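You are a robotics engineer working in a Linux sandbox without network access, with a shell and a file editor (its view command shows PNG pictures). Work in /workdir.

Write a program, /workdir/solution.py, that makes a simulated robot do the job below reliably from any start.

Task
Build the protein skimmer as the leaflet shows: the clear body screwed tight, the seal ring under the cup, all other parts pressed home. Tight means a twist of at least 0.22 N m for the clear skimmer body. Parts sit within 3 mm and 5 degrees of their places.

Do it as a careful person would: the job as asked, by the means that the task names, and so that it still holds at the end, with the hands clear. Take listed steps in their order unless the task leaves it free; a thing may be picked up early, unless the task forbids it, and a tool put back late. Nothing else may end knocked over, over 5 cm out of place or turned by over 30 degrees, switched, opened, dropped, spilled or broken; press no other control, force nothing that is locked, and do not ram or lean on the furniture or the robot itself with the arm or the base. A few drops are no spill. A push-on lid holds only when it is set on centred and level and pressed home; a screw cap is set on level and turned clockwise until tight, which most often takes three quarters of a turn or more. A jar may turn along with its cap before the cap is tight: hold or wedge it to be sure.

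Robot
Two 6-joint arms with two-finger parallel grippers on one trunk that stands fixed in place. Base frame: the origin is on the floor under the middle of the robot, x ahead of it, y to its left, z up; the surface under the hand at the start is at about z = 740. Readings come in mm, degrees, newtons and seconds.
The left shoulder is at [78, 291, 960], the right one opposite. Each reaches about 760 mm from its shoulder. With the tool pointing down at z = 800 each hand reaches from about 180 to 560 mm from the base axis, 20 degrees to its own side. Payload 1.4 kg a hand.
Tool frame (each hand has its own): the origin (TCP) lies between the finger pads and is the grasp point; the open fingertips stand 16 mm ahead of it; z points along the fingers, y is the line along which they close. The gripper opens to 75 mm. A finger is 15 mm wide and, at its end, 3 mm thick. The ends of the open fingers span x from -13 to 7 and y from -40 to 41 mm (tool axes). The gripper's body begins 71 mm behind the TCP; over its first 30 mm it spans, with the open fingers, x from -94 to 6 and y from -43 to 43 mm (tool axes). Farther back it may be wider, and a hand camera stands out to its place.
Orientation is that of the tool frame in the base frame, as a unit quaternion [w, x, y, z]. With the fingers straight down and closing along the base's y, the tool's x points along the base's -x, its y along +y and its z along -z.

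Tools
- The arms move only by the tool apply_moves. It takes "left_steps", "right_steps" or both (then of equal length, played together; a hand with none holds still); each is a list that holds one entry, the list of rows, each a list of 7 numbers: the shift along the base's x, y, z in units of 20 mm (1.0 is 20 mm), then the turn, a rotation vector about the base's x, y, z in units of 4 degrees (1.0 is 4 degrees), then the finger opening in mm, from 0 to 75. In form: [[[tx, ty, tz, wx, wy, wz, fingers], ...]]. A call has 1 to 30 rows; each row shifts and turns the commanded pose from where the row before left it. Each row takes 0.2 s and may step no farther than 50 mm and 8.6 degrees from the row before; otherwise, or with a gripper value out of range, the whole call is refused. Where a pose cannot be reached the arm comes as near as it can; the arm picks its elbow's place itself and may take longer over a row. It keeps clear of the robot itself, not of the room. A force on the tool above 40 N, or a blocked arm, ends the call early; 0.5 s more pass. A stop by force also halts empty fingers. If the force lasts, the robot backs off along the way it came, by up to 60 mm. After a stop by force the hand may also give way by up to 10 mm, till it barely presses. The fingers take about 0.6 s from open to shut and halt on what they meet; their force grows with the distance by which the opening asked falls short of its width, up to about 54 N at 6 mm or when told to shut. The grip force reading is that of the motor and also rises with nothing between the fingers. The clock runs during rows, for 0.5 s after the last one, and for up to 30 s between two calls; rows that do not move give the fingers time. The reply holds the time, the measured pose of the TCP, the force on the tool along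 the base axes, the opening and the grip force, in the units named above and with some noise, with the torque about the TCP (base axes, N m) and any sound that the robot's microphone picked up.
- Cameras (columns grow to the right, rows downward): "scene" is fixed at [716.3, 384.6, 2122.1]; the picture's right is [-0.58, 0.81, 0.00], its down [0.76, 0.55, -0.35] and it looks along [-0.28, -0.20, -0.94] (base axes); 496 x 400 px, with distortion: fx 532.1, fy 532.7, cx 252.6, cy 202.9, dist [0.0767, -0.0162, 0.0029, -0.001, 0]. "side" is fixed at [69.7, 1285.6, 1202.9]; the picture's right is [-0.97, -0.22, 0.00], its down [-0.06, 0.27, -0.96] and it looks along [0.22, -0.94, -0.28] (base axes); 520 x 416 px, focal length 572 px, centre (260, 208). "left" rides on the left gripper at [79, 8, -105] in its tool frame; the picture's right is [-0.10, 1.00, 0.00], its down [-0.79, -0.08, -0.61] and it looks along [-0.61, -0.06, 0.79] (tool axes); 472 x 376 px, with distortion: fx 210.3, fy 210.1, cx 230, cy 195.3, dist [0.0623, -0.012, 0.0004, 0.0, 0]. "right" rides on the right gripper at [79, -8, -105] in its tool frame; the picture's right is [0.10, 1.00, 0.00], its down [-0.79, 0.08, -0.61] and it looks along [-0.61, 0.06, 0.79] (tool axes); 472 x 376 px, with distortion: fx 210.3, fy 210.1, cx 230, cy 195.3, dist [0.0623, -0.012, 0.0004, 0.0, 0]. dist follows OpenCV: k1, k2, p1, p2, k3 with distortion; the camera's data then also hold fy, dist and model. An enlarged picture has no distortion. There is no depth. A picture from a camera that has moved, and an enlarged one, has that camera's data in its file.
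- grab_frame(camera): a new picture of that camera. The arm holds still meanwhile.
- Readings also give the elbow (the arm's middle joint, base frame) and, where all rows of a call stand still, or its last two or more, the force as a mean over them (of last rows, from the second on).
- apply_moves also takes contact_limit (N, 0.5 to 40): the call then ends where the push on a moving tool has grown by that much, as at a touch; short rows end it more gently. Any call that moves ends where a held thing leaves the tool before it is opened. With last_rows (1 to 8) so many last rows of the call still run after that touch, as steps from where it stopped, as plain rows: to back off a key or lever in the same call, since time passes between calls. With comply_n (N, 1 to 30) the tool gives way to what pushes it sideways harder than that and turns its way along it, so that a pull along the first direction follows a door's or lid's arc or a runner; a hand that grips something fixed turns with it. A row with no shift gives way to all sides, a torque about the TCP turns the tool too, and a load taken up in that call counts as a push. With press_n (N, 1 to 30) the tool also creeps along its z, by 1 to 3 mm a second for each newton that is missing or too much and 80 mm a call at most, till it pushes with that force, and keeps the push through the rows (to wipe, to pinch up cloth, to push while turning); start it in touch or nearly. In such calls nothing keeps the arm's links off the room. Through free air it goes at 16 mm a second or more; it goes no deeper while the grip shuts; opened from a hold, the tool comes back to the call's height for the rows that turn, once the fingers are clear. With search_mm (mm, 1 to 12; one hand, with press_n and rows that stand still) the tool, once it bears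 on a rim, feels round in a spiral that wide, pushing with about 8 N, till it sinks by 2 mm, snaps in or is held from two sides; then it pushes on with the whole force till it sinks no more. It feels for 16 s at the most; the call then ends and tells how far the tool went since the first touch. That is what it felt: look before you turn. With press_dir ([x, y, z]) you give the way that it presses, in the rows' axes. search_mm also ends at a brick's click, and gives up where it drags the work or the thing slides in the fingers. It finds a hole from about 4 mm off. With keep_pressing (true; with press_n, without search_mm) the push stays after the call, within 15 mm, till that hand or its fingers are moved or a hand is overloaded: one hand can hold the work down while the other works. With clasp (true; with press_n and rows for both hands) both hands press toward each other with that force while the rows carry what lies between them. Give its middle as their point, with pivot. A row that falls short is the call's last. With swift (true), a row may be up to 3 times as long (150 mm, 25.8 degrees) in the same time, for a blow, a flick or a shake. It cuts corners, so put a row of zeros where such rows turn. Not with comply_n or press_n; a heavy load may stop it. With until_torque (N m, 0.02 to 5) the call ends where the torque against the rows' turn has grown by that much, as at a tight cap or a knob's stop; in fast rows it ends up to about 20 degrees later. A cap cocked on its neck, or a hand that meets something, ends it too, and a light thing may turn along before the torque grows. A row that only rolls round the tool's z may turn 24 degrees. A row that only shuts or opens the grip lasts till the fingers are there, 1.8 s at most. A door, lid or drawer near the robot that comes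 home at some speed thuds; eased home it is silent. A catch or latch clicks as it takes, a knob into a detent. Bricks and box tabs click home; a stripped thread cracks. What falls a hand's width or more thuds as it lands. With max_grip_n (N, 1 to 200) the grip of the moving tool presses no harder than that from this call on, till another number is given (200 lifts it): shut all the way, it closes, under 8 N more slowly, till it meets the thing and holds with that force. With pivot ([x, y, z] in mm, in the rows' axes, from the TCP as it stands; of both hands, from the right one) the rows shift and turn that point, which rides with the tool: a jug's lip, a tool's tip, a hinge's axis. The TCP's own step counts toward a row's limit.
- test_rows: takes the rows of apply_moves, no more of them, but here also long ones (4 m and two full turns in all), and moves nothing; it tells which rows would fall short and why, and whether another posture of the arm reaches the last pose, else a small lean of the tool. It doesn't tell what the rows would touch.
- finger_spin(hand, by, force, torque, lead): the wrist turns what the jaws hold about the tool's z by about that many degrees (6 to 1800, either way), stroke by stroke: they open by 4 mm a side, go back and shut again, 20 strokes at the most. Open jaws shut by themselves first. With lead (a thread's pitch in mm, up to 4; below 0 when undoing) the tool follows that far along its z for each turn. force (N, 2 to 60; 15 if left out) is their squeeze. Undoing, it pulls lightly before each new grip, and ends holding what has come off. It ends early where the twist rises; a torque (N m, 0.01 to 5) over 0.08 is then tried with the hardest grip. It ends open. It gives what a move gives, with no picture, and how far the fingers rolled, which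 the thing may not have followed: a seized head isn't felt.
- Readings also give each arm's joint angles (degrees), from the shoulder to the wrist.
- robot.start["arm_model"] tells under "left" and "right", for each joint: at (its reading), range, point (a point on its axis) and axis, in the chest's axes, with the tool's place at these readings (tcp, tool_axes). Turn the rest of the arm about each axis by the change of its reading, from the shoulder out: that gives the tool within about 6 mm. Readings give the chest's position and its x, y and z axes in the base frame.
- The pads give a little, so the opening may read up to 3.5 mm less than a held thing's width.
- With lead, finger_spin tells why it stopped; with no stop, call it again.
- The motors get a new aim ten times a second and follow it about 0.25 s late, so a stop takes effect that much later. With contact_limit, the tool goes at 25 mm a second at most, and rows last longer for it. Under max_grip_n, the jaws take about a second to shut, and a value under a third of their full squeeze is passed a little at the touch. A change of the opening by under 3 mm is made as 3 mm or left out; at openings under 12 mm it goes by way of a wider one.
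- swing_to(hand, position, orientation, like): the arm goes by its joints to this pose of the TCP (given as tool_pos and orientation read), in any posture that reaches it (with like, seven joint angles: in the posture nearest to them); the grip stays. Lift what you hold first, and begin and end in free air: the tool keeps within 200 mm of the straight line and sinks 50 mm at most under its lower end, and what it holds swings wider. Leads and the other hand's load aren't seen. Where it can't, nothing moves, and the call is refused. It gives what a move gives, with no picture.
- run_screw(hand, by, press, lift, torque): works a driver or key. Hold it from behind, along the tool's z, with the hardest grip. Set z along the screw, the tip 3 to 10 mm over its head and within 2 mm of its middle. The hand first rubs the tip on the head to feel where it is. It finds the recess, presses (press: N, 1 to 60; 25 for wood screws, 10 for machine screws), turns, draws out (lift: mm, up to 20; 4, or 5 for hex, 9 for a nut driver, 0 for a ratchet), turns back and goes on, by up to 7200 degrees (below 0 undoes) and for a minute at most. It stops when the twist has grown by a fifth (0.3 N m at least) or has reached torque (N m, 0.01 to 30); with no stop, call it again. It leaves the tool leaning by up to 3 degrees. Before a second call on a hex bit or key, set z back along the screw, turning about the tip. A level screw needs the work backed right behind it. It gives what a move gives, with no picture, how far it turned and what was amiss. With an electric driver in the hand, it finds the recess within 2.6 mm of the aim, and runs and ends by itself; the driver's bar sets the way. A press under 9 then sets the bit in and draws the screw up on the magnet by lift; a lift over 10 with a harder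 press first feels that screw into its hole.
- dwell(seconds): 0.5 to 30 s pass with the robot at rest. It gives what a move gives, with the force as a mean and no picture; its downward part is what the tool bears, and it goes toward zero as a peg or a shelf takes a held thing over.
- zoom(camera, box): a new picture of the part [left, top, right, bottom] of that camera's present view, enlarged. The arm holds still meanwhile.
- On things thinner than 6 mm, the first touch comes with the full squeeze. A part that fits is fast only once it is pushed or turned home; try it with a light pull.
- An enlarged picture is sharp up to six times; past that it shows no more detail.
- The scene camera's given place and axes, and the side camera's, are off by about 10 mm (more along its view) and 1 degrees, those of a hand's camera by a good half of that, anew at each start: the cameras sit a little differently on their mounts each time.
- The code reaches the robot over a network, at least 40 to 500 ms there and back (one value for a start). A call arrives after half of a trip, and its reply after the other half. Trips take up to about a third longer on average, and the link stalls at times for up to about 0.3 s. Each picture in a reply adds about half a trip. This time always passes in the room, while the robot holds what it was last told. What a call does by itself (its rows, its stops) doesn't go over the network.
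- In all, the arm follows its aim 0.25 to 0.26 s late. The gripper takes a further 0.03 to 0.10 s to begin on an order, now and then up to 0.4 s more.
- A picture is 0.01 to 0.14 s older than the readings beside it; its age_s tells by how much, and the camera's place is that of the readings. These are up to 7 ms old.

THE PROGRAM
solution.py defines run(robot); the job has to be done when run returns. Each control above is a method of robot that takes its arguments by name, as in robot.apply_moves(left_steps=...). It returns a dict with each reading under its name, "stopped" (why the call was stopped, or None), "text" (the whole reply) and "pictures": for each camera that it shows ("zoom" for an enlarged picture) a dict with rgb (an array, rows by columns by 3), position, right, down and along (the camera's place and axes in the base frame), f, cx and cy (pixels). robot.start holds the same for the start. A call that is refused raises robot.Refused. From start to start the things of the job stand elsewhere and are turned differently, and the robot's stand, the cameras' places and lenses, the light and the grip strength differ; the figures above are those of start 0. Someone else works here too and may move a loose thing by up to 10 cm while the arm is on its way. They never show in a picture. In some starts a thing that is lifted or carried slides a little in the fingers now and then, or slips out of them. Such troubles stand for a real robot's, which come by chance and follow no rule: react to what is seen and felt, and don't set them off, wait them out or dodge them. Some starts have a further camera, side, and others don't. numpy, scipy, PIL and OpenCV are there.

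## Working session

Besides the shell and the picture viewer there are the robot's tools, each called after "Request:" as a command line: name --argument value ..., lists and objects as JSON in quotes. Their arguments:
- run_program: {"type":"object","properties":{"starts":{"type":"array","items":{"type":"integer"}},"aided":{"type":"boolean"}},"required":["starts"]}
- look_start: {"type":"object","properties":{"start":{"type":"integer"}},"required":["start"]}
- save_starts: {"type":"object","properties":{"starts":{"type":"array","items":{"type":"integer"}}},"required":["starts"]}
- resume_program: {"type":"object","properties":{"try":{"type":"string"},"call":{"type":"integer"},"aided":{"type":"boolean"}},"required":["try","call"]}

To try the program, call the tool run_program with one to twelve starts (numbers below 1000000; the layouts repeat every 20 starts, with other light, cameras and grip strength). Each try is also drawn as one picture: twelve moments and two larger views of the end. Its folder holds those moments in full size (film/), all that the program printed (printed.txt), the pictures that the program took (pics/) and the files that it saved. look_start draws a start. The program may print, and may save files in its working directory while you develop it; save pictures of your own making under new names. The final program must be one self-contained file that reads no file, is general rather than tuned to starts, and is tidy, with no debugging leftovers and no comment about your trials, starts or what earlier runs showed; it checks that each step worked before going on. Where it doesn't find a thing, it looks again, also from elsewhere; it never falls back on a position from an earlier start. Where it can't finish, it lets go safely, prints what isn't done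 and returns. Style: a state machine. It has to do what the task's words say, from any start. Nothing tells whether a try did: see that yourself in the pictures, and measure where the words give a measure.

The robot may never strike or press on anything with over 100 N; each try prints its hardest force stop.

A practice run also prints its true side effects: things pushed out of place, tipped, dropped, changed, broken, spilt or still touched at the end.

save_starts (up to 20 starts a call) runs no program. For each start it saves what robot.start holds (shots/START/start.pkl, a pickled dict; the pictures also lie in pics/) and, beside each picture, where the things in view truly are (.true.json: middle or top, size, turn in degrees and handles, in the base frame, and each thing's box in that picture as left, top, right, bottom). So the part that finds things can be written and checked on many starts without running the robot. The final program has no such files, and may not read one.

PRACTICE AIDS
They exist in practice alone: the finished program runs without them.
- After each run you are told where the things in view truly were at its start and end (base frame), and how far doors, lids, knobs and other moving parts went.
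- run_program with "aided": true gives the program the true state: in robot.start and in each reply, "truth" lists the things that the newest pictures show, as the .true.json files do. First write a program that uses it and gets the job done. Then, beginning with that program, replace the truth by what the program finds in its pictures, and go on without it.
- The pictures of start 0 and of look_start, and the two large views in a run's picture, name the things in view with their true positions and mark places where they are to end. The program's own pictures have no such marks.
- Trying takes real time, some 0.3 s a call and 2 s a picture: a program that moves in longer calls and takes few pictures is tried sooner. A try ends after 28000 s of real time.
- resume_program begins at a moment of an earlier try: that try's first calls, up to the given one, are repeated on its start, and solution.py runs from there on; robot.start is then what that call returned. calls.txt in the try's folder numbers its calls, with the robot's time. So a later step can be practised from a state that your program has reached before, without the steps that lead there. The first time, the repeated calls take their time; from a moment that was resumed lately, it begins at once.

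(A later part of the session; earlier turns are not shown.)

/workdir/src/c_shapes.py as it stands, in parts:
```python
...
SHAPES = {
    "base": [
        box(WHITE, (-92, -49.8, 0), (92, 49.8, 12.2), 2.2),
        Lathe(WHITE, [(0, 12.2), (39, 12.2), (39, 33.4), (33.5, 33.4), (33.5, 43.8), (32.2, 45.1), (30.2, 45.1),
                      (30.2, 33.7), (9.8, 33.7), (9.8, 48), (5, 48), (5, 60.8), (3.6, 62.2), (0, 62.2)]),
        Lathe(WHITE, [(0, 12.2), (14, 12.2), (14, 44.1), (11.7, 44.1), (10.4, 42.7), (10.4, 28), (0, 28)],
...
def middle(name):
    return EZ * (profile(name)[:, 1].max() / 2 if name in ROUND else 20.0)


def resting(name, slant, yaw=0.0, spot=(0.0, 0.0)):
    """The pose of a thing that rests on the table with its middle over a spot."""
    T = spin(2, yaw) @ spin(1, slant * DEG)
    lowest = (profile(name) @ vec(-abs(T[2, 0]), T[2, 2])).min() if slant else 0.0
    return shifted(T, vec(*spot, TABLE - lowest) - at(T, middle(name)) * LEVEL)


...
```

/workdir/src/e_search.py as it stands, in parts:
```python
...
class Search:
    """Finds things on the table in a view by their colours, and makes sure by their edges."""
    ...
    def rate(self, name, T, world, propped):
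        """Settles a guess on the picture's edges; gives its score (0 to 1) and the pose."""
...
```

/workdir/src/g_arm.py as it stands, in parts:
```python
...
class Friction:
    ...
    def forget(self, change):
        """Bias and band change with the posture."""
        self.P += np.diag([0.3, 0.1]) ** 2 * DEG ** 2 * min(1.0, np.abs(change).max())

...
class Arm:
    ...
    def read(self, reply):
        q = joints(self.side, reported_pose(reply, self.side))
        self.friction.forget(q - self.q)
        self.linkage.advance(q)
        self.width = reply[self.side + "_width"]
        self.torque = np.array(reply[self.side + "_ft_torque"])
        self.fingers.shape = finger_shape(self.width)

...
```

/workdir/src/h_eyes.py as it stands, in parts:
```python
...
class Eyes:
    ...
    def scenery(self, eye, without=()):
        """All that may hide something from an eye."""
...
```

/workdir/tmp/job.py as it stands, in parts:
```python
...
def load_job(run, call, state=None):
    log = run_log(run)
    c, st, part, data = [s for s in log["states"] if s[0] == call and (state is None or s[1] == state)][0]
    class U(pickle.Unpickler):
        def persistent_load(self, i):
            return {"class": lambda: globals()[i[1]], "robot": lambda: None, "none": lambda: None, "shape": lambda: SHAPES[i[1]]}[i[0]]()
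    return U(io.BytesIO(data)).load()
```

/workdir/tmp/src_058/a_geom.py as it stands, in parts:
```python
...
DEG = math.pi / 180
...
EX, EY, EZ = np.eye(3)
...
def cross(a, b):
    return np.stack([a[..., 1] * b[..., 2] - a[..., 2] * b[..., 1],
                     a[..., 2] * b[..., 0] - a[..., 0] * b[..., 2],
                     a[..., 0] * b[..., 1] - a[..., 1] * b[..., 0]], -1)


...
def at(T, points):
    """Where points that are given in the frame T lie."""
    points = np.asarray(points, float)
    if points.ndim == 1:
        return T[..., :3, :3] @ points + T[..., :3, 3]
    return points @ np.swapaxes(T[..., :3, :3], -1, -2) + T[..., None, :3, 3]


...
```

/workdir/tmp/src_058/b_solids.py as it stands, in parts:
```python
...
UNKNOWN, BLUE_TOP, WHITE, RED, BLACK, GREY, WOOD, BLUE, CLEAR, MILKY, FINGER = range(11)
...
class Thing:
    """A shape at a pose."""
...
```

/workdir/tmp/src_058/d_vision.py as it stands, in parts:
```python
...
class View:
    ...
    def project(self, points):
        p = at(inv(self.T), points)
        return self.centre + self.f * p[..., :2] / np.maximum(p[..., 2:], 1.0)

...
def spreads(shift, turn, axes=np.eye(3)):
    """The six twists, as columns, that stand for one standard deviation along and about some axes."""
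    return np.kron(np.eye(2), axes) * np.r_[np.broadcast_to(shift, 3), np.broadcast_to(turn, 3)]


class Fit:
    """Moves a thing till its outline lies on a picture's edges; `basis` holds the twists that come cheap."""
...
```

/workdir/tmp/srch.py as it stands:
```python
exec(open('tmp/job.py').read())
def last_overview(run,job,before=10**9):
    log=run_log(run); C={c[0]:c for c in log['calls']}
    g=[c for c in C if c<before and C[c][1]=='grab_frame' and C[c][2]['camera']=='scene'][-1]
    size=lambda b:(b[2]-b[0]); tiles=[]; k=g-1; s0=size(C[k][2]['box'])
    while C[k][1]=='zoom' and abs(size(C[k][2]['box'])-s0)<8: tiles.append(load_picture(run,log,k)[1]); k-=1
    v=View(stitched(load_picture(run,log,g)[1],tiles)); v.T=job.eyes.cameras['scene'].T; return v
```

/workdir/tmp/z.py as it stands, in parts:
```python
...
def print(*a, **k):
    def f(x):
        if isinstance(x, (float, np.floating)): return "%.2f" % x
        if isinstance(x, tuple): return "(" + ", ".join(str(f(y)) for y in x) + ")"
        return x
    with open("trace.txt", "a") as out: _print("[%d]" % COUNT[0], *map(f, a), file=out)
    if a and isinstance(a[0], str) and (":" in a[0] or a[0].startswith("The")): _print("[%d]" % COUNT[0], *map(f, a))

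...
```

View /workdir/tmp/a.png

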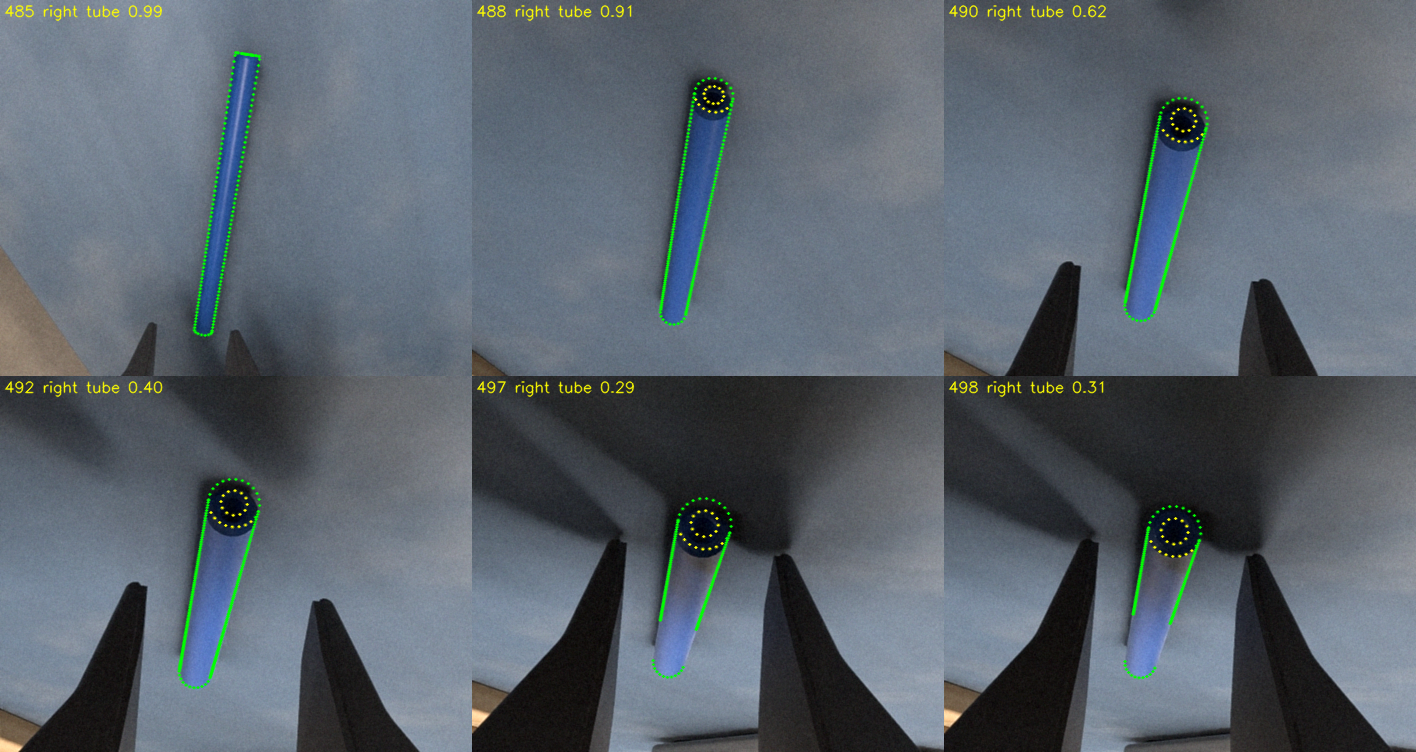

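```bash
cd /workdir && export OMP_NUM_THREADS=1; sed -n 1,125p src/d_vision.py; python3 - <<'E'
exec(open('tmp/srch.py').read())
run='063_start156'; j=load_job(run,479,'choose'); v=last_overview(run,j,480); p=j.parts['pipe']; p.forget()
S=Search(v); W=j.eyes.scenery(v.origin)
best=max(((S.rate('pipe',resting('pipe',90,y*DEG,(403,161)),W,False)) for y in range(80,115,5)),key=lambda r:r[0]); print(best[0],at(best[1],middle('pipe')),best[1][:3,2])
T=best[1]; m=at(T,middle('pipe')); px=v.project(m+np.arange(-16,17,2)[:,None]*cross(T[:3,2],EZ)).round().astype(int)
im=cv2.GaussianBlur(v.image,(0,0),.7)
for q in px:
    r,l,b=np.log(im[q[1],q[0]]+.02); print('light %.2f warm %.2f'%(l,(r-b)/2),S.maps[[BLUE_TOP,GREY,BLACK,WHITE],q[1],q[0]])
print(Fit(v,Thing(SHAPES['pipe'],T),W,spreads(1,DEG),m).support)
E
```

```text
# ------------------------------------------------------------------ pictures and edge fitting

# Colours as multiples of the table's red, green and blue.
COLOURS = np.array([(1, 1, 1), (1, 1, 1), (2.35, 1.7, 1.25), (2.1, 0.36, 0.26), (0.45, 0.33, 0.25),
                    (0.85, 0.68, 0.56), (2.2, 1.3, 0.65), (0.35, 0.62, 1.05), (1.2, 1.12, 1.03),
                    (1.28, 1.17, 1.1), (0.5, 0.37, 0.28)])
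FAINT = (UNKNOWN, BLUE_TOP, CLEAR, MILKY)
DARK = 0.1  # what is darker drowns in grain
COLOUR_SPREAD = 0.15 + 0.02 * np.eye(3)  # of a step in colour: shade upsets its lightness far more than its hue
LIGHTNESS = unit(vec(1, 0.6, 0.3))


def shaded(colour, up):
    """The look of faces whose normals point upward by so much."""
    depth = np.where(np.isin(colour, FAINT), 0.1, 0.32)
    return COLOURS[colour] * (1 - depth * (1 - np.maximum(up, -0.4)))[:, None]


def table_colour(rgb):
    """The usual colour of the bluish pixels."""
    pixels = cv2.blur(rgb, (5, 5))[::4, ::4].reshape(-1, 3).astype(float) + 1
    blueness = pixels[:, 2] / pixels[:, 0]
    usable = (pixels[:, 2] > 35) & (pixels[:, 2] < 1.7 * pixels[:, 1])
    chosen = usable & (blueness > 0.85 * np.percentile(blueness[usable], 90)) if usable.any() else ~usable
    return np.median(pixels[chosen], 0)


class View:
    """A picture as from a pinhole camera at pose T, in multiples of the table's colour."""

    def __init__(self, picture, table=None):
        rgb = np.ascontiguousarray(picture["rgb"])
        self.f, self.centre = picture["f"], vec(picture["cx"], picture["cy"])
        if picture.get("dist") is not None:
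            K = np.array([[self.f, 0, self.centre[0]], [0, self.f, self.centre[1]], [0, 0, 1]])
            lens = K.copy()
            lens[1, 1] = picture.get("fy", self.f)
            maps = cv2.initUndistortRectifyMap(lens, np.asarray(picture["dist"], float), None, K,
                                               rgb.shape[1::-1], cv2.CV_32FC1)
            rgb = cv2.remap(rgb, *maps, cv2.INTER_LINEAR, borderMode=cv2.BORDER_REPLICATE)
        u, _, v = np.linalg.svd(np.column_stack([picture["right"], picture["down"], picture["along"]]))
        self.T = pose(picture["position"], u @ v)
        self.rgb = rgb
        self.size = vec(*rgb.shape[1::-1])
        self.table = table_colour(rgb) if table is None else table
        self.image = (rgb / self.table).astype(np.float32)
        self.blurred = {}

    @property
    def origin(self):
        return self.T[:3, 3]

    def project(self, points):
        p = at(inv(self.T), points)
        return self.centre + self.f * p[..., :2] / np.maximum(p[..., 2:], 1.0)

    def rays(self, pixels):
        p = (np.asarray(pixels, float) - self.centre) / self.f
        return unit(np.concatenate([p, np.ones_like(p[..., :1])], -1)) @ self.T[:3, :3].T

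    def on_level(self, pixels, z):
        rays = self.rays(pixels)
        return self.origin + rays * (z - self.origin[2]) / np.minimum(rays[..., 2:], -1e-3)

    def shows(self, pixels, margin=2):
        return ((pixels >= margin) & (pixels <= self.size - 1 - margin)).all(-1)

    def sample(self, pixels, blur):
        if blur not in self.blurred:
            self.blurred[blur] = cv2.GaussianBlur(self.image, (0, 0), blur)
        return cv2.remap(self.blurred[blur], pixels.astype(np.float32), None, cv2.INTER_LINEAR,
                         borderMode=cv2.BORDER_REPLICATE)


class Outline:
    """The edges of one thing that a view should show, and the change of colour across each."""

    def __init__(self, view, thing, world, spacing=5.0, side=1.5):
        self.view, self.thing = view, thing
        eye = view.origin
        spacing *= norm(thing.origin - eye) / view.f
        parts = [(at(T, p), t @ T[:3, :3].T, np.full(len(p), solid.colour))
                 for solid in thing.shape if solid.fitted for T in [thing.T @ solid.place]
                 for p, t in solid.edges(at(inv(T), eye), spacing)]
        points, tangents, colours = (np.concatenate(c) for c in zip(*parts))
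        pixels = view.project(points)
        along = view.project(points + tangents * 0.1) - pixels
        distance = np.linalg.norm(points - eye, axis=1)
        keep = view.shows(pixels) & (np.linalg.norm(along, axis=1) * distance > 0.025 * view.f)
        keep[keep] = cast(world, eye, view.rays(pixels[keep]))[0] > distance[keep] - 0.6
        points, pixels, colours = points[keep], pixels[keep], colours[keep]
        normals = unit(along[keep])[:, ::-1] * vec(-1, 1)
        (_, c0, up0), (_, c1, up1) = (cast(world, eye, view.rays(pixels + s * normals)) for s in (-side, side))
        a, b = shaded(c0, up0), shaded(c1, up1)
        change = (b - a) / ((a + b) / 2 + DARK)
        unknown = (c0 == UNKNOWN) | (c1 == UNKNOWN) | (c0 == CLEAR) | (c1 == CLEAR)
        faint = np.isin(c0, FAINT) & np.isin(c1, FAINT)
        probe = np.where(faint[:, None], np.sign(change[:, :1]) * LIGHTNESS, change @ np.linalg.inv(COLOUR_SPREAD))
        contrast = (probe * change).sum(1) / np.maximum(norm(change), 1.0)
        clear = colours == CLEAR
        keep = ((c0 == colours) | (c1 == colours)) & (faint | ~clear) & (norm(change) > 0.12)
        keep &= ((c0 != FINGER) & (c1 != FINGER)) | (colours == FINGER)
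        self.local, self.normals = at(inv(thing.T), points[keep]), normals[keep]
        self.probe = probe[keep] / contrast[keep, None]
        pale = ((c0 == WHITE) | (c1 == WHITE)) & (c0 != BLUE_TOP) & (c1 != BLUE_TOP)
        self.leniency = np.select([unknown | (c0 == c1), pale], [0.8, 0.4], 0.0)[keep]
        self.trust = np.select([clear, c0 == c1, unknown], [0.3, 0.4, 0.7], 1.0)[keep]

    def __len__(self):
        return len(self.local)

    def points(self):
        return at(self.thing.T, self.local)

    def pixels(self):
        return self.view.project(self.points())

    def steps(self, pixels, blur, evenly=False):
        """How much of the expected step in colour shows at these pixels (one row for each edge point), and
        how much of any step. Steps count against the colour on the spot, or `evenly` against a row's mean."""
        across = self.normals[:, None] * blur
        a, b = self.view.sample(pixels - across, blur), self.view.sample(pixels + across, blur)
        level = (a + b) / 2 + DARK
        step = (b - a) / (0.55 * (level.mean(1, keepdims=True) if evenly else level))
        return (step * self.probe[:, None]).sum(2), norm(step) / 0.45
0.31798004588947215 [405.16 159.93 749.98] [-0.11  0.99  0.  ]
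light -0.20 warm 0.06 [1. 0. 0. 0.]
light -0.24 warm 0.08 [1.   0.   0.09 0.  ]
light -0.20 warm 0.10 [0.52 0.   0.   0.01]
light -0.13 warm 0.11 [0.38 0.   0.   0.11]
light 0.06 warm 0.12 [0.19 0.   0.   0.5 ]
light 0.14 warm 0.11 [0.3  0.   0.   0.57]
light -0.02 warm 0.11 [0.35 0.   0.   0.27]
light -0.16 warm 0.10 [0.6  0.   0.   0.04]
light -0.27 warm 0.07 [1.   0.11 0.17 0.  ]
light -0.33 warm 0.07 [1.   0.42 0.31 0.  ]
light -0.51 warm 0.08 [0.19 1.   0.51 0.  ]
light -0.81 warm 0.06 [0.   1.   0.19 0.  ]
light -1.09 warm 0.01 [0. 1. 0. 0.]
light -0.59 warm 0.01 [0. 1. 0. 0.]
light -0.10 warm 0.01 [1. 0. 0. 0.]
light -0.04 warm 0.02 [1. 0. 0. 0.]
light -0.03 warm 0.01 [1. 0. 0. 0.]
0.5193713823415012
```

```bash
cd /workdir && ls && wc -l src/*.py && cat build.sh && cat dev.sh
```

```text
build.sh
dev.sh
exp
pics
runs
shots
solution.py
src
src_old
start0
tmp
tr.sh
   209 src/a_geom.py
   202 src/b_solids.py
   115 src/c_shapes.py
   229 src/d_vision.py
   188 src/e_search.py
   217 src/f_belief.py
   213 src/g_arm.py
   185 src/h_eyes.py
   422 src/i_plan.py
   621 src/j_job.py
   169 src/z_dev.py
  2770 total
#!/bin/bash
# usage: build.sh file... -> solution.py
cd /workdir; for f in "$@"; do cat $f; echo; echo; done | sed -e :a -e '/^\n*$/{$d;N;ba' -e '}' > solution.py; python3 -c "import ast;ast.parse(open('/workdir/solution.py').read())"
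#!/bin/bash
# usage: dev.sh 'python option lines' -> solution.py with the development wrapper
cd /workdir; python3 - "$1" <<'P'
import sys
open('tmp/z.py','w').write(open('src/z_dev.py').read().replace('#OPTIONS',sys.argv[1]))
P
./build.sh src/[a-y]_*.py tmp/z.py
```

```bash
cd /workdir && cat src/e_search.py
```

```text
# ------------------------------------------------------------------ searching a picture for things

KEY_COLOUR = {"base": BLACK, "holder": WOOD, "leaflet": WHITE, "plate": RED, "body": WHITE, "ring": BLACK,
              "cup": RED, "lid": RED, "pipe": GREY, "knob": RED, "tube": BLUE, "muffler": WHITE}
DISC_TOPS = {"plate": 4.0, "lid": 9.3}  # two red discs that only the plate's holes tell apart


def stitched(whole, tiles):
    """One large picture from a camera's whole picture and enlarged parts of it."""
    view = View(whole)
    scale = float(np.median([tile["f"] for tile in tiles])) / view.f
    centre = (view.centre + 0.5) * scale - 0.5
    coarse = cv2.resize(view.rgb, None, fx=scale, fy=scale, interpolation=cv2.INTER_CUBIC).astype(np.float32)
    fine = coarse.copy()
    for tile in tiles:
        s = view.f * scale / tile["f"]
        M = np.c_[s * np.eye(2), centre - s * vec(tile["cx"], tile["cy"])]
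        patch = cv2.warpAffine(tile["rgb"].astype(np.float32), M, coarse.shape[1::-1], borderValue=(-1e6,) * 3)
        inside = patch[..., 0] >= 0
        fine[inside] = patch[inside] * coarse[inside].mean(0) / patch[inside].mean(0)
    return {**whole, "rgb": fine.clip(0, 255).astype(np.uint8), "f": view.f * scale, "dist": None,
            "cx": centre[0], "cy": centre[1]}


def ramp(x, low, high):
    return np.clip((x - low) / (high - low), 0, 1)


def likeness(image):
    """For each colour, how much each pixel looks like it (0 to 1)."""
    r, light, b = np.moveaxis(np.log(image + 0.02), -1, 0)
    u, v = r - light, b - light
    warm, red = (u - v) / 2, ramp(np.minimum(u, u + v), 0.07, 0.17)
    blue = ramp(v, 0.1, 0.18) * ramp(-light, 0.1, 0.25)
    maps = np.zeros((FINGER + 1,) + light.shape, np.float32)
    maps[BLUE_TOP] = ramp(-np.abs(warm), -0.12, -0.07) * ramp(light, -0.6, -0.4) * ramp(-light, -0.45, -0.3)
    maps[WHITE] = ramp(warm, 0.07, 0.13) * ramp(-warm, -0.5, -0.33) * ramp(light, -0.25, 0.1)
    maps[WOOD] = ramp(warm, 0.22, 0.3) * ramp(light, -0.5, -0.1)
    maps[BLACK] = ramp(-light, 0.25, 0.45) * ramp(warm, 0.04, 0.1)
    maps[GREY] = ramp(-light, 0.3, 0.5) * ramp(-warm, -0.25, -0.15) * (1 - blue)
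    maps *= 1 - red
    maps[RED], maps[BLUE] = red, blue
    return maps


class Search:
    """Finds things on the table in a view by their colours, and makes sure by their edges."""

    def __init__(self, view):
        self.view = view
        image = cv2.GaussianBlur(view.image, (0, 0), 0.7)
        bare = likeness(image)[BLUE_TOP][..., None] + 1e-3
        wide = (int(view.f / 14) | 1,) * 2
        usual = cv2.blur(cv2.blur((image - 1) * bare, wide), wide)
        usual = 1 + usual / (cv2.blur(cv2.blur(bare, wide), wide)[..., None] + 0.02)
        self.maps = likeness(image / usual)
        bare = cv2.morphologyEx((self.maps[BLUE_TOP] > 0.6).astype(np.uint8), cv2.MORPH_OPEN, np.ones((7, 7)))
        contours = cv2.findContours(bare, cv2.RETR_EXTERNAL, cv2.CHAIN_APPROX_SIMPLE)[0]
        self.top = cv2.convexHull(max(contours, key=cv2.contourArea))[:, 0] if contours else np.zeros((3, 2), np.int32)

    def near_edge(self):
        """The x at which the table begins."""
        grid = np.stack(np.meshgrid(np.arange(100.0, 500, 4), np.arange(-400.0, 400, 10), [TABLE]), -1)[:, :, 0]
        bare = cv2.remap(self.maps[BLUE_TOP], self.view.project(grid).astype(np.float32), None, cv2.INTER_LINEAR)
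        return grid[0, np.cumsum(bare.mean(0) - 0.5).argmin(), 0] + 4

    def patch(self, thing, world, n=28):
        """Pixels on and around a thing, and the colour that each should have."""
        view = self.view
        corners = view.project(at(thing.T, thing.corners()))
        low, high = corners.min(0), corners.max(0)
        pitch = max(1.0, math.sqrt(np.prod(high - low)) / n)
        grid = np.stack(np.meshgrid(*(np.arange(a - 3 * pitch, b + 3 * pitch, pitch) for a, b in zip(low, high))), -1)
        rays = view.rays(grid.reshape(-1, 2))
        far, colour, _ = cast([thing], view.origin, rays, (CLEAR, MILKY))
        own = (colour > BLUE_TOP).reshape(grid.shape[:2]).astype(np.uint8)
        keep = cv2.dilate(own, np.ones((5, 5))).ravel() > 0
        if world:
            distance, other, _ = cast(world, view.origin, rays)
            keep &= (other <= BLUE_TOP) | (distance > far)
        return grid.reshape(-1, 2)[keep], np.maximum(colour[keep], BLUE_TOP)

    def match(self, pixels, colour, shifts):
        """How well the colours of a patch suit the picture when it is moved by each of these shifts."""
        if not len(pixels):
            return np.zeros(len(shifts))
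        where = np.rint(pixels + shifts[:, None]).astype(int)
        shown = self.view.shows(where, 0)
        where[~shown] = 0
        values = np.where(shown, self.maps[colour, where[..., 1], where[..., 0]], 0.5)
        kinds = [colour == c for c in np.unique(colour)]
        weights = np.sqrt([kind.sum() for kind in kinds])
        return np.exp(np.average([np.log(values[:, kind].mean(1) + 0.05) for kind in kinds], 0, weights))

    def seeds(self, name, world):
        """Pixels of a thing's key colour that nothing known accounts for, in groups that lie close together."""
        view = self.view
        stride = max(2, round(view.f / 1200 * (12 if name == "leaflet" else 2.5)))
        area = cv2.dilate(cv2.fillConvexPoly(np.zeros(self.maps.shape[1:], np.uint8), self.top, 1), np.ones((15, 15)))
        pixels = np.argwhere((self.maps[KEY_COLOUR[name]] * area)[::stride, ::stride] > 0.5)[:, ::-1] * stride
        for beside in 3 * heading(np.arange(4) * 90 * DEG)[:, :2]:
            if len(pixels):
                pixels = pixels[cast(world, view.origin, view.rays(pixels + beside))[1] <= BLUE_TOP]
        cells = np.unique(pixels // (0.09 * view.f), axis=0, return_inverse=True)[1].ravel()
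        return [pixels[cells == k] for k in np.unique(cells) if (cells == k).sum() > 2]

    def guesses(self, name, slant, groups, count):
        """The few poses that suit the colours best, for one way to rest."""
        view, found = self.view, []
        yaws = np.arange(-130, -49, 8) if name == "leaflet" else np.arange(0, 360, 6 if name == "body" else 15)
        if name in ROUND and slant % 180 == 0:
            yaws = [0]
        for seeds in groups:
            spot = view.on_level(seeds.mean(0), TABLE + 20)[:2]
            for yaw in yaws:
                thing = Thing(SHAPES[name], resting(name, slant, yaw * DEG, spot))
                pixels, colour = self.patch(thing, [], 32 if name == "body" else 18)
                keyed = pixels[colour == KEY_COLOUR[name]]
                if len(keyed):
                    key = keyed[np.exp(-norm(keyed[:, None] - keyed) / 4).sum(1).argmax()]
                    scores = self.match(pixels, colour, seeds - key)
                    T = self.slid(name, thing.T, seeds[scores.argmax()] - key)
                    if name == "cup" and not slant:  # its red collar shows all over its milky wall
                        T = self.amid(name, T, np.vstack(groups))
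                    found.append((scores.max(), T))
        distinct = []
        for score, T in sorted(found, key=lambda guess: -guess[0]):
            if score > 0.25 and all(gap(T, other)[0] > 12 or gap(T, other)[1] > 14 * DEG for other in distinct):
                distinct.append(T)
                if len(distinct) == count:
                    break
        return distinct

    def slid(self, name, T, shift):
        """A pose slid along the table so far that the thing's picture moves by so many pixels."""
        start = at(T, middle(name))
        return shifted(T, self.view.on_level(self.view.project(start) + shift, start[2]) - start)

    def amid(self, name, T, pixels):
        """A pose slid to the middle of those pixels that are near it."""
        near = 50 * self.view.f / norm(T[:3, 3] - self.view.origin)
        for _ in range(3):
            away = pixels - self.view.project(at(T, middle(name)))
            T = self.slid(name, T, away[norm(away) <= max(near, norm(away).min())].mean(0))
        return T

    def rate(self, name, T, world, propped):
        """Settles a guess on the picture's edges; gives its score (0 to 1) and the pose."""
        thing = Thing(SHAPES[name], T)
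        if name == "cup":
            reach = 24 * self.view.f / norm(thing.origin - self.view.origin)
            thing.T = self.slid(name, T, best_shifts(self.view, [thing], world, reach)[0])
        turn = 0 if name in ROUND and abs(T[2, 2]) > 0.99 else 10 * DEG
        tilt = (8 if propped else 0.5) * DEG
        fit = Fit(self.view, thing, world, spreads((10, 10, 1.5), (tilt, tilt, turn)),
                  at(thing.T, middle(name)), reaches=(20, 10, 4) if name == "leaflet" else (8, 4, 3))
        thing.T = fit.T
        pixels, colour = self.patch(thing, world)
        in_sight = len(pixels) / max(1, len(self.patch(thing, [])[0]))
        score = fit.support * in_sight * float(self.match(pixels, colour, np.zeros((1, 2)))[0])
        if name in DISC_TOPS and (self.holes(thing.T, DISC_TOPS[name]) > 0.03) != (name == "plate"):
            score *= 0.5
        if name == "holder":  # only what it carries tells its ends apart
            return score, max(thing.T, thing.T @ spin(2, math.pi), key=lambda T: self.cargo(T, world))
        return score, thing.T

    def cargo(self, T, world):
        """How clearly the ring and the tube show in a holder at T."""
        world = world + [Thing(SHAPES["holder"], T)]
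        return sum(Fit(self.view, Thing(SHAPES[name], T @ pose(place)), world, spreads(1.5, 2 * DEG),
                       at(T, vec(*place))).support for name, place in IN_HOLDER.items())

    def holes(self, T, top):
        """How clearly a disc shows the bubble plate's ring of sixteen holes."""
        angles = np.arange(96) * math.pi / 48
        red = self.view.sample(self.view.project(at(T, heading(angles) * 22.5 + EZ * top))[None], 0.7)[0, :, 0]
        return abs(np.fft.rfft(red)[16]) / red.sum()

    def find(self, name, world, odds):
        """Scores and poses of a thing, best first, given the odds of each way to rest."""
        groups, found = self.seeds(name, world), []
        for slant, weight in odds.items():
            propped = slant not in RESTS[name]
            for T in self.guesses(name, slant, groups, 6 if weight == 1 else 3):
                score, T = self.rate(name, T, world, propped)
                if score > 0.22 and not (propped and room_around(name, T, world) > 2):
                    found.append((score * weight, T))
        return sorted(found, key=lambda rated: -rated[0])
```

```bash
cd /workdir && cat src/h_eyes.py && cat tmp/srch.py && cat tmp/job.py
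```

```text
# ------------------------------------------------------------------ looking

SEEN, MISSING, HIDDEN = "seen", "missing", "hidden"
CONVINCING = 0.6  # the share of its outline that a thing must show to count as found
FINEST = 0.2  # mm to a pixel; the shapes are not known any better


class Camera(Frame):
    def __init__(self, robot, belief, name, arm=None):
        self.robot, self.name, self.arm = robot, name, arm
        self.whole = View(robot.start["pictures"][name])
        self.bend = (robot.start["pictures"][name].get("dist", [0.0]))[0]
        T = arm.T @ inv(reported_pose(robot.start, name)) @ self.whole.T if arm else self.whole.T
        super().__init__(belief, T, arm and arm.linkage)
        self.loosen((4, 4, 8) if arm else (10, 10, 18), (0.6 if arm else 1.0) * DEG, T[:3, :3])

    def lens(self, T=None):
        """The whole view, for reckoning, from where the camera is or would be."""
        self.whole.T = self.T if T is None else T
        return self.whole

    def picture(self, pixels=None, least=1 / 6):
        """The whole picture, or the enlarged part of it that holds some pixels."""
        if pixels is None:
            return self.robot.grab_frame(camera=self.name)["pictures"][self.name]
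        whole = self.whole
        out = (pixels - whole.centre) / whole.f
        pixels = whole.centre + whole.f * out * (1 + self.bend * np.minimum((out ** 2).sum(1, keepdims=True), 2))
        low, high = pixels.min(0).clip(0, whole.size), pixels.max(0).clip(0, whole.size)
        size = whole.size * np.clip(((high - low) / whole.size).max(), least, 1)
        corner = ((low + high - size) / 2).clip(0, whole.size - size)
        return self.robot.zoom(camera=self.name, box=np.r_[corner, corner + size].round().astype(int).tolist())[
            "pictures"]["zoom"]

    def view(self, points=None, margin=0.0):
        """A new view: the whole one, or one of some points with a margin in mm around them."""
        if points is None:
            view = View(self.picture(), self.whole.table)
        else:
            around = self.T[:3, :2] @ np.array([(1, 1, -1, -1), (1, -1, 1, -1)]) * margin
            pixels = self.lens().project(points[:, None] + around.T).reshape(-1, 2)
            least = max(1 / 6, FINEST * self.whole.f / norm(points.mean(0) - self.T[:3, 3]))
            view = View(self.picture(pixels, least), self.whole.table)
        view.T = self.T
        return view


class Eyes:
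    """Fits the things that are expected to the pictures, and hands the results to the filter."""

    def __init__(self, robot, belief, parts, arms):
        self.belief, self.parts, self.arms = belief, parts, arms
        self.demand = CONVINCING
        self.letdowns = collections.defaultdict(list)  # for each part, the poses at which it was expected in vain
        self.cameras = {name: Camera(robot, belief, name, arms.get(name)) for name in robot.start["pictures"]}

    def scenery(self, eye, without=()):
        """All that may hide something from an eye."""
        things = [part for part in self.parts.values() if part.known] + [TRUNK]
        for arm in self.arms.values():
            centres, radii = arm.balls(arm.q, laden=False)
            outer = (radii > 12.6) & (norm(centres - eye) > radii + 45)
            things += [arm.fingers, Thing([Balls(centres[outer], radii[outer])], np.eye(4))]
        return [thing for thing in things if thing not in without]

    def sight(self, view, camera, part, group=None, least=0.0):
        """Looks for a part where it should be in a view; or for a group of parts that shares its error."""
        view.T = camera.T
        others = self.scenery(view.origin, group or [part])
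        thing = Thing(part.shape, part.T) if group is None else merged(group)
        outline = Outline(view, thing, [thing] + others)
        if len(outline) < 14:
            return HIDDEN
        pivot = outline.points().mean(0)
        H, S = part.doubt(camera, pivot)
        pixel = norm(pivot - view.origin) / view.f
        across = 0.12 + 0.25 * pixel + (3.0 if group else 0.0)
        along = across + 0.004 * norm(pivot - view.origin)
        noise = spreads((across, across, along), 0.3 * DEG, turn_onto(EZ, unit(pivot - view.origin)))
        S = S + noise @ noise.T
        best = None
        for fit in attempts(view, thing, others, outline, np.linalg.cholesky(S), pivot):
            if best is None or fit.support - fit.surprise / 200 > best.support - best.surprise / 200:
                best = fit
            if best.support > 0.7 and best.surprise < 20:
                break
        vague = np.trace(S[:3, :3]) > 8.0 ** 2  # the wider the search, the better a chance likeness
        if best.support < max(least, 0.42 if vague else 0.33) or best.surprise > 40:
            return MISSING if len(outline) > 30 else HIDDEN
        self.belief.learn(H, S, best.twist, best.covariance)
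        return SEEN

    def look(self, name, parts, points=None, margin=15.0):
        """Takes a picture of some points, or else of some parts, and looks for the parts in it in turn."""
        camera = self.cameras[name]
        if points is None:
            points = np.vstack([at(part.T, part.corners()) for part in parts])
        view = camera.view(points, margin)
        return {part.name: self.sight(view, camera, part) for part in parts}

    def times_missed(self, part):
        """How often a part was expected in vain where it is now thought to be."""
        return sum(gap(T, part.T)[0] < 15 and T[:3, 2] @ part.axis > 0.9 for T in self.letdowns[part.name])

    def examine(self, name, part, credit=0.0):
        """Like a look at one part, but harder to satisfy, unless other signs speak for it. A pose that has
        proved false twice is not believed again."""
        if self.times_missed(part) > 1:
            return MISSING
        camera = self.cameras[name]
        return self.sight(camera.view(at(part.T, part.corners()), 15.0), camera, part, least=self.demand - credit)

    def glance(self, name, lost=False):
        """Looks for everything in a whole picture; first for all of it together if the camera's pose is `lost`."""
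        camera = self.cameras[name]
        view = camera.view()
        parts = [part for part in self.parts.values() if part.known and part.name != "leaflet"]
        loose = [part for part in parts if not part.parent]
        if lost and not (loose and self.sight(view, camera, loose[0], loose) == SEEN):
            return {}
        parts.sort(key=lambda part: norm(part.middle - view.origin) / np.ptp(part.corners(), axis=0).max())
        return {part.name: self.sight(view, camera, part) for part in parts}

    def likeliest(self, names, part, poses):
        """Which of some poses of a part suits some cameras' pictures best."""
        merits = np.zeros(len(poses))
        for name in names:
            view = self.cameras[name].view(at(np.array(poses), part.corners()).reshape(-1, 3), 8.0)
            others = self.scenery(view.origin, [part])
            for k, T in enumerate(poses):
                thing = Thing(part.shape, T)
                outline = Outline(view, thing, [thing] + others)
                if len(outline) > 14:
                    fits = attempts(view, thing, others, outline, spreads(1.5, 4 * DEG), T[:3, 3])
                    merits[k] += max(fit.support - fit.surprise / 100 for fit in fits)
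        return poses[merits.argmax()]

    def overview(self, name):
        """A view of the whole work area by a fixed camera, stitched from enlarged pictures."""
        camera = self.cameras[name]
        lens = camera.lens()
        area = np.stack(np.meshgrid(np.arange(150.0, 900, 40), np.arange(-740.0, 750, 40), [TABLE]), -1).reshape(-1, 3)
        pixels = lens.project(area)
        pixels = pixels[lens.shows(pixels)]
        across = math.ceil(norm(lens.origin - vec(450, 0, TABLE)) / lens.f / 1.2)
        size = lens.size / across
        tiles = [camera.picture(np.array([cell * size - 4, (cell + 1) * size + 4]))
                 for cell in np.unique(pixels // size, axis=0)]
        view = View(stitched(camera.picture(), tiles))
        view.T = camera.T
        return view

    def finds_on(self, name, part, parent, place):
        """Whether a camera sees a part at a place on another."""
        if parent.known:
            part.put(parent.T @ pose(place), parent)
            part.loosen((2, 2, 1), 2 * DEG)
            part.found = True
            if self.examine(name, part) == SEEN:
                return True
            part.forget()
        return False

    def finds_on_table(self, name, part, search):
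        """Searches a camera's view for a part that rests on the table, and makes sure by a closer look."""
        camera = self.cameras[name]
        search.view.T = camera.T
        others = self.scenery(camera.T[:3, 3])
        for score, T in search.find(part.name, others, part.odds())[:3]:
            part.stand(T, 60, 20 * DEG, propped=part.rest is None and room_around(part.name, T, others) <= 2)
            part.pin(part.T, part.middle, (2, 2, 25), 2 * DEG, camera.T[:3, :3], camera)
            if self.examine(name, part, score - 0.3) == SEEN:
                return True
            part.forget()
        return False


def merged(things):
    """Several things as one."""
    shape = []
    for thing in things:
        for solid in map(copy.copy, thing.shape):
            solid.place = thing.T @ solid.place
            shape.append(solid)
    return Thing(shape, np.eye(4))
exec(open('tmp/job.py').read())
def last_overview(run,job,before=10**9):
    log=run_log(run); C={c[0]:c for c in log['calls']}
    g=[c for c in C if c<before and C[c][1]=='grab_frame' and C[c][2]['camera']=='scene'][-1]
    size=lambda b:(b[2]-b[0]); tiles=[]; k=g-1; s0=size(C[k][2]['box'])
    while C[k][1]=='zoom' and abs(size(C[k][2]['box'])-s0)<8: tiles.append(load_picture(run,log,k)[1]); k-=1
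    v=View(stitched(load_picture(run,log,g)[1],tiles)); v.T=job.eyes.cameras['scene'].T; return v
exec(open('/workdir/exp/dev.py').read())
import io
np.set_printoptions(precision=2, suppress=True, linewidth=200, legacy="1.25")
def load_job(run, call, state=None):
    log = run_log(run)
    c, st, part, data = [s for s in log["states"] if s[0] == call and (state is None or s[1] == state)][0]
    class U(pickle.Unpickler):
        def persistent_load(self, i):
            return {"class": lambda: globals()[i[1]], "robot": lambda: None, "none": lambda: None, "shape": lambda: SHAPES[i[1]]}[i[0]]()
    return U(io.BytesIO(data)).load()
```

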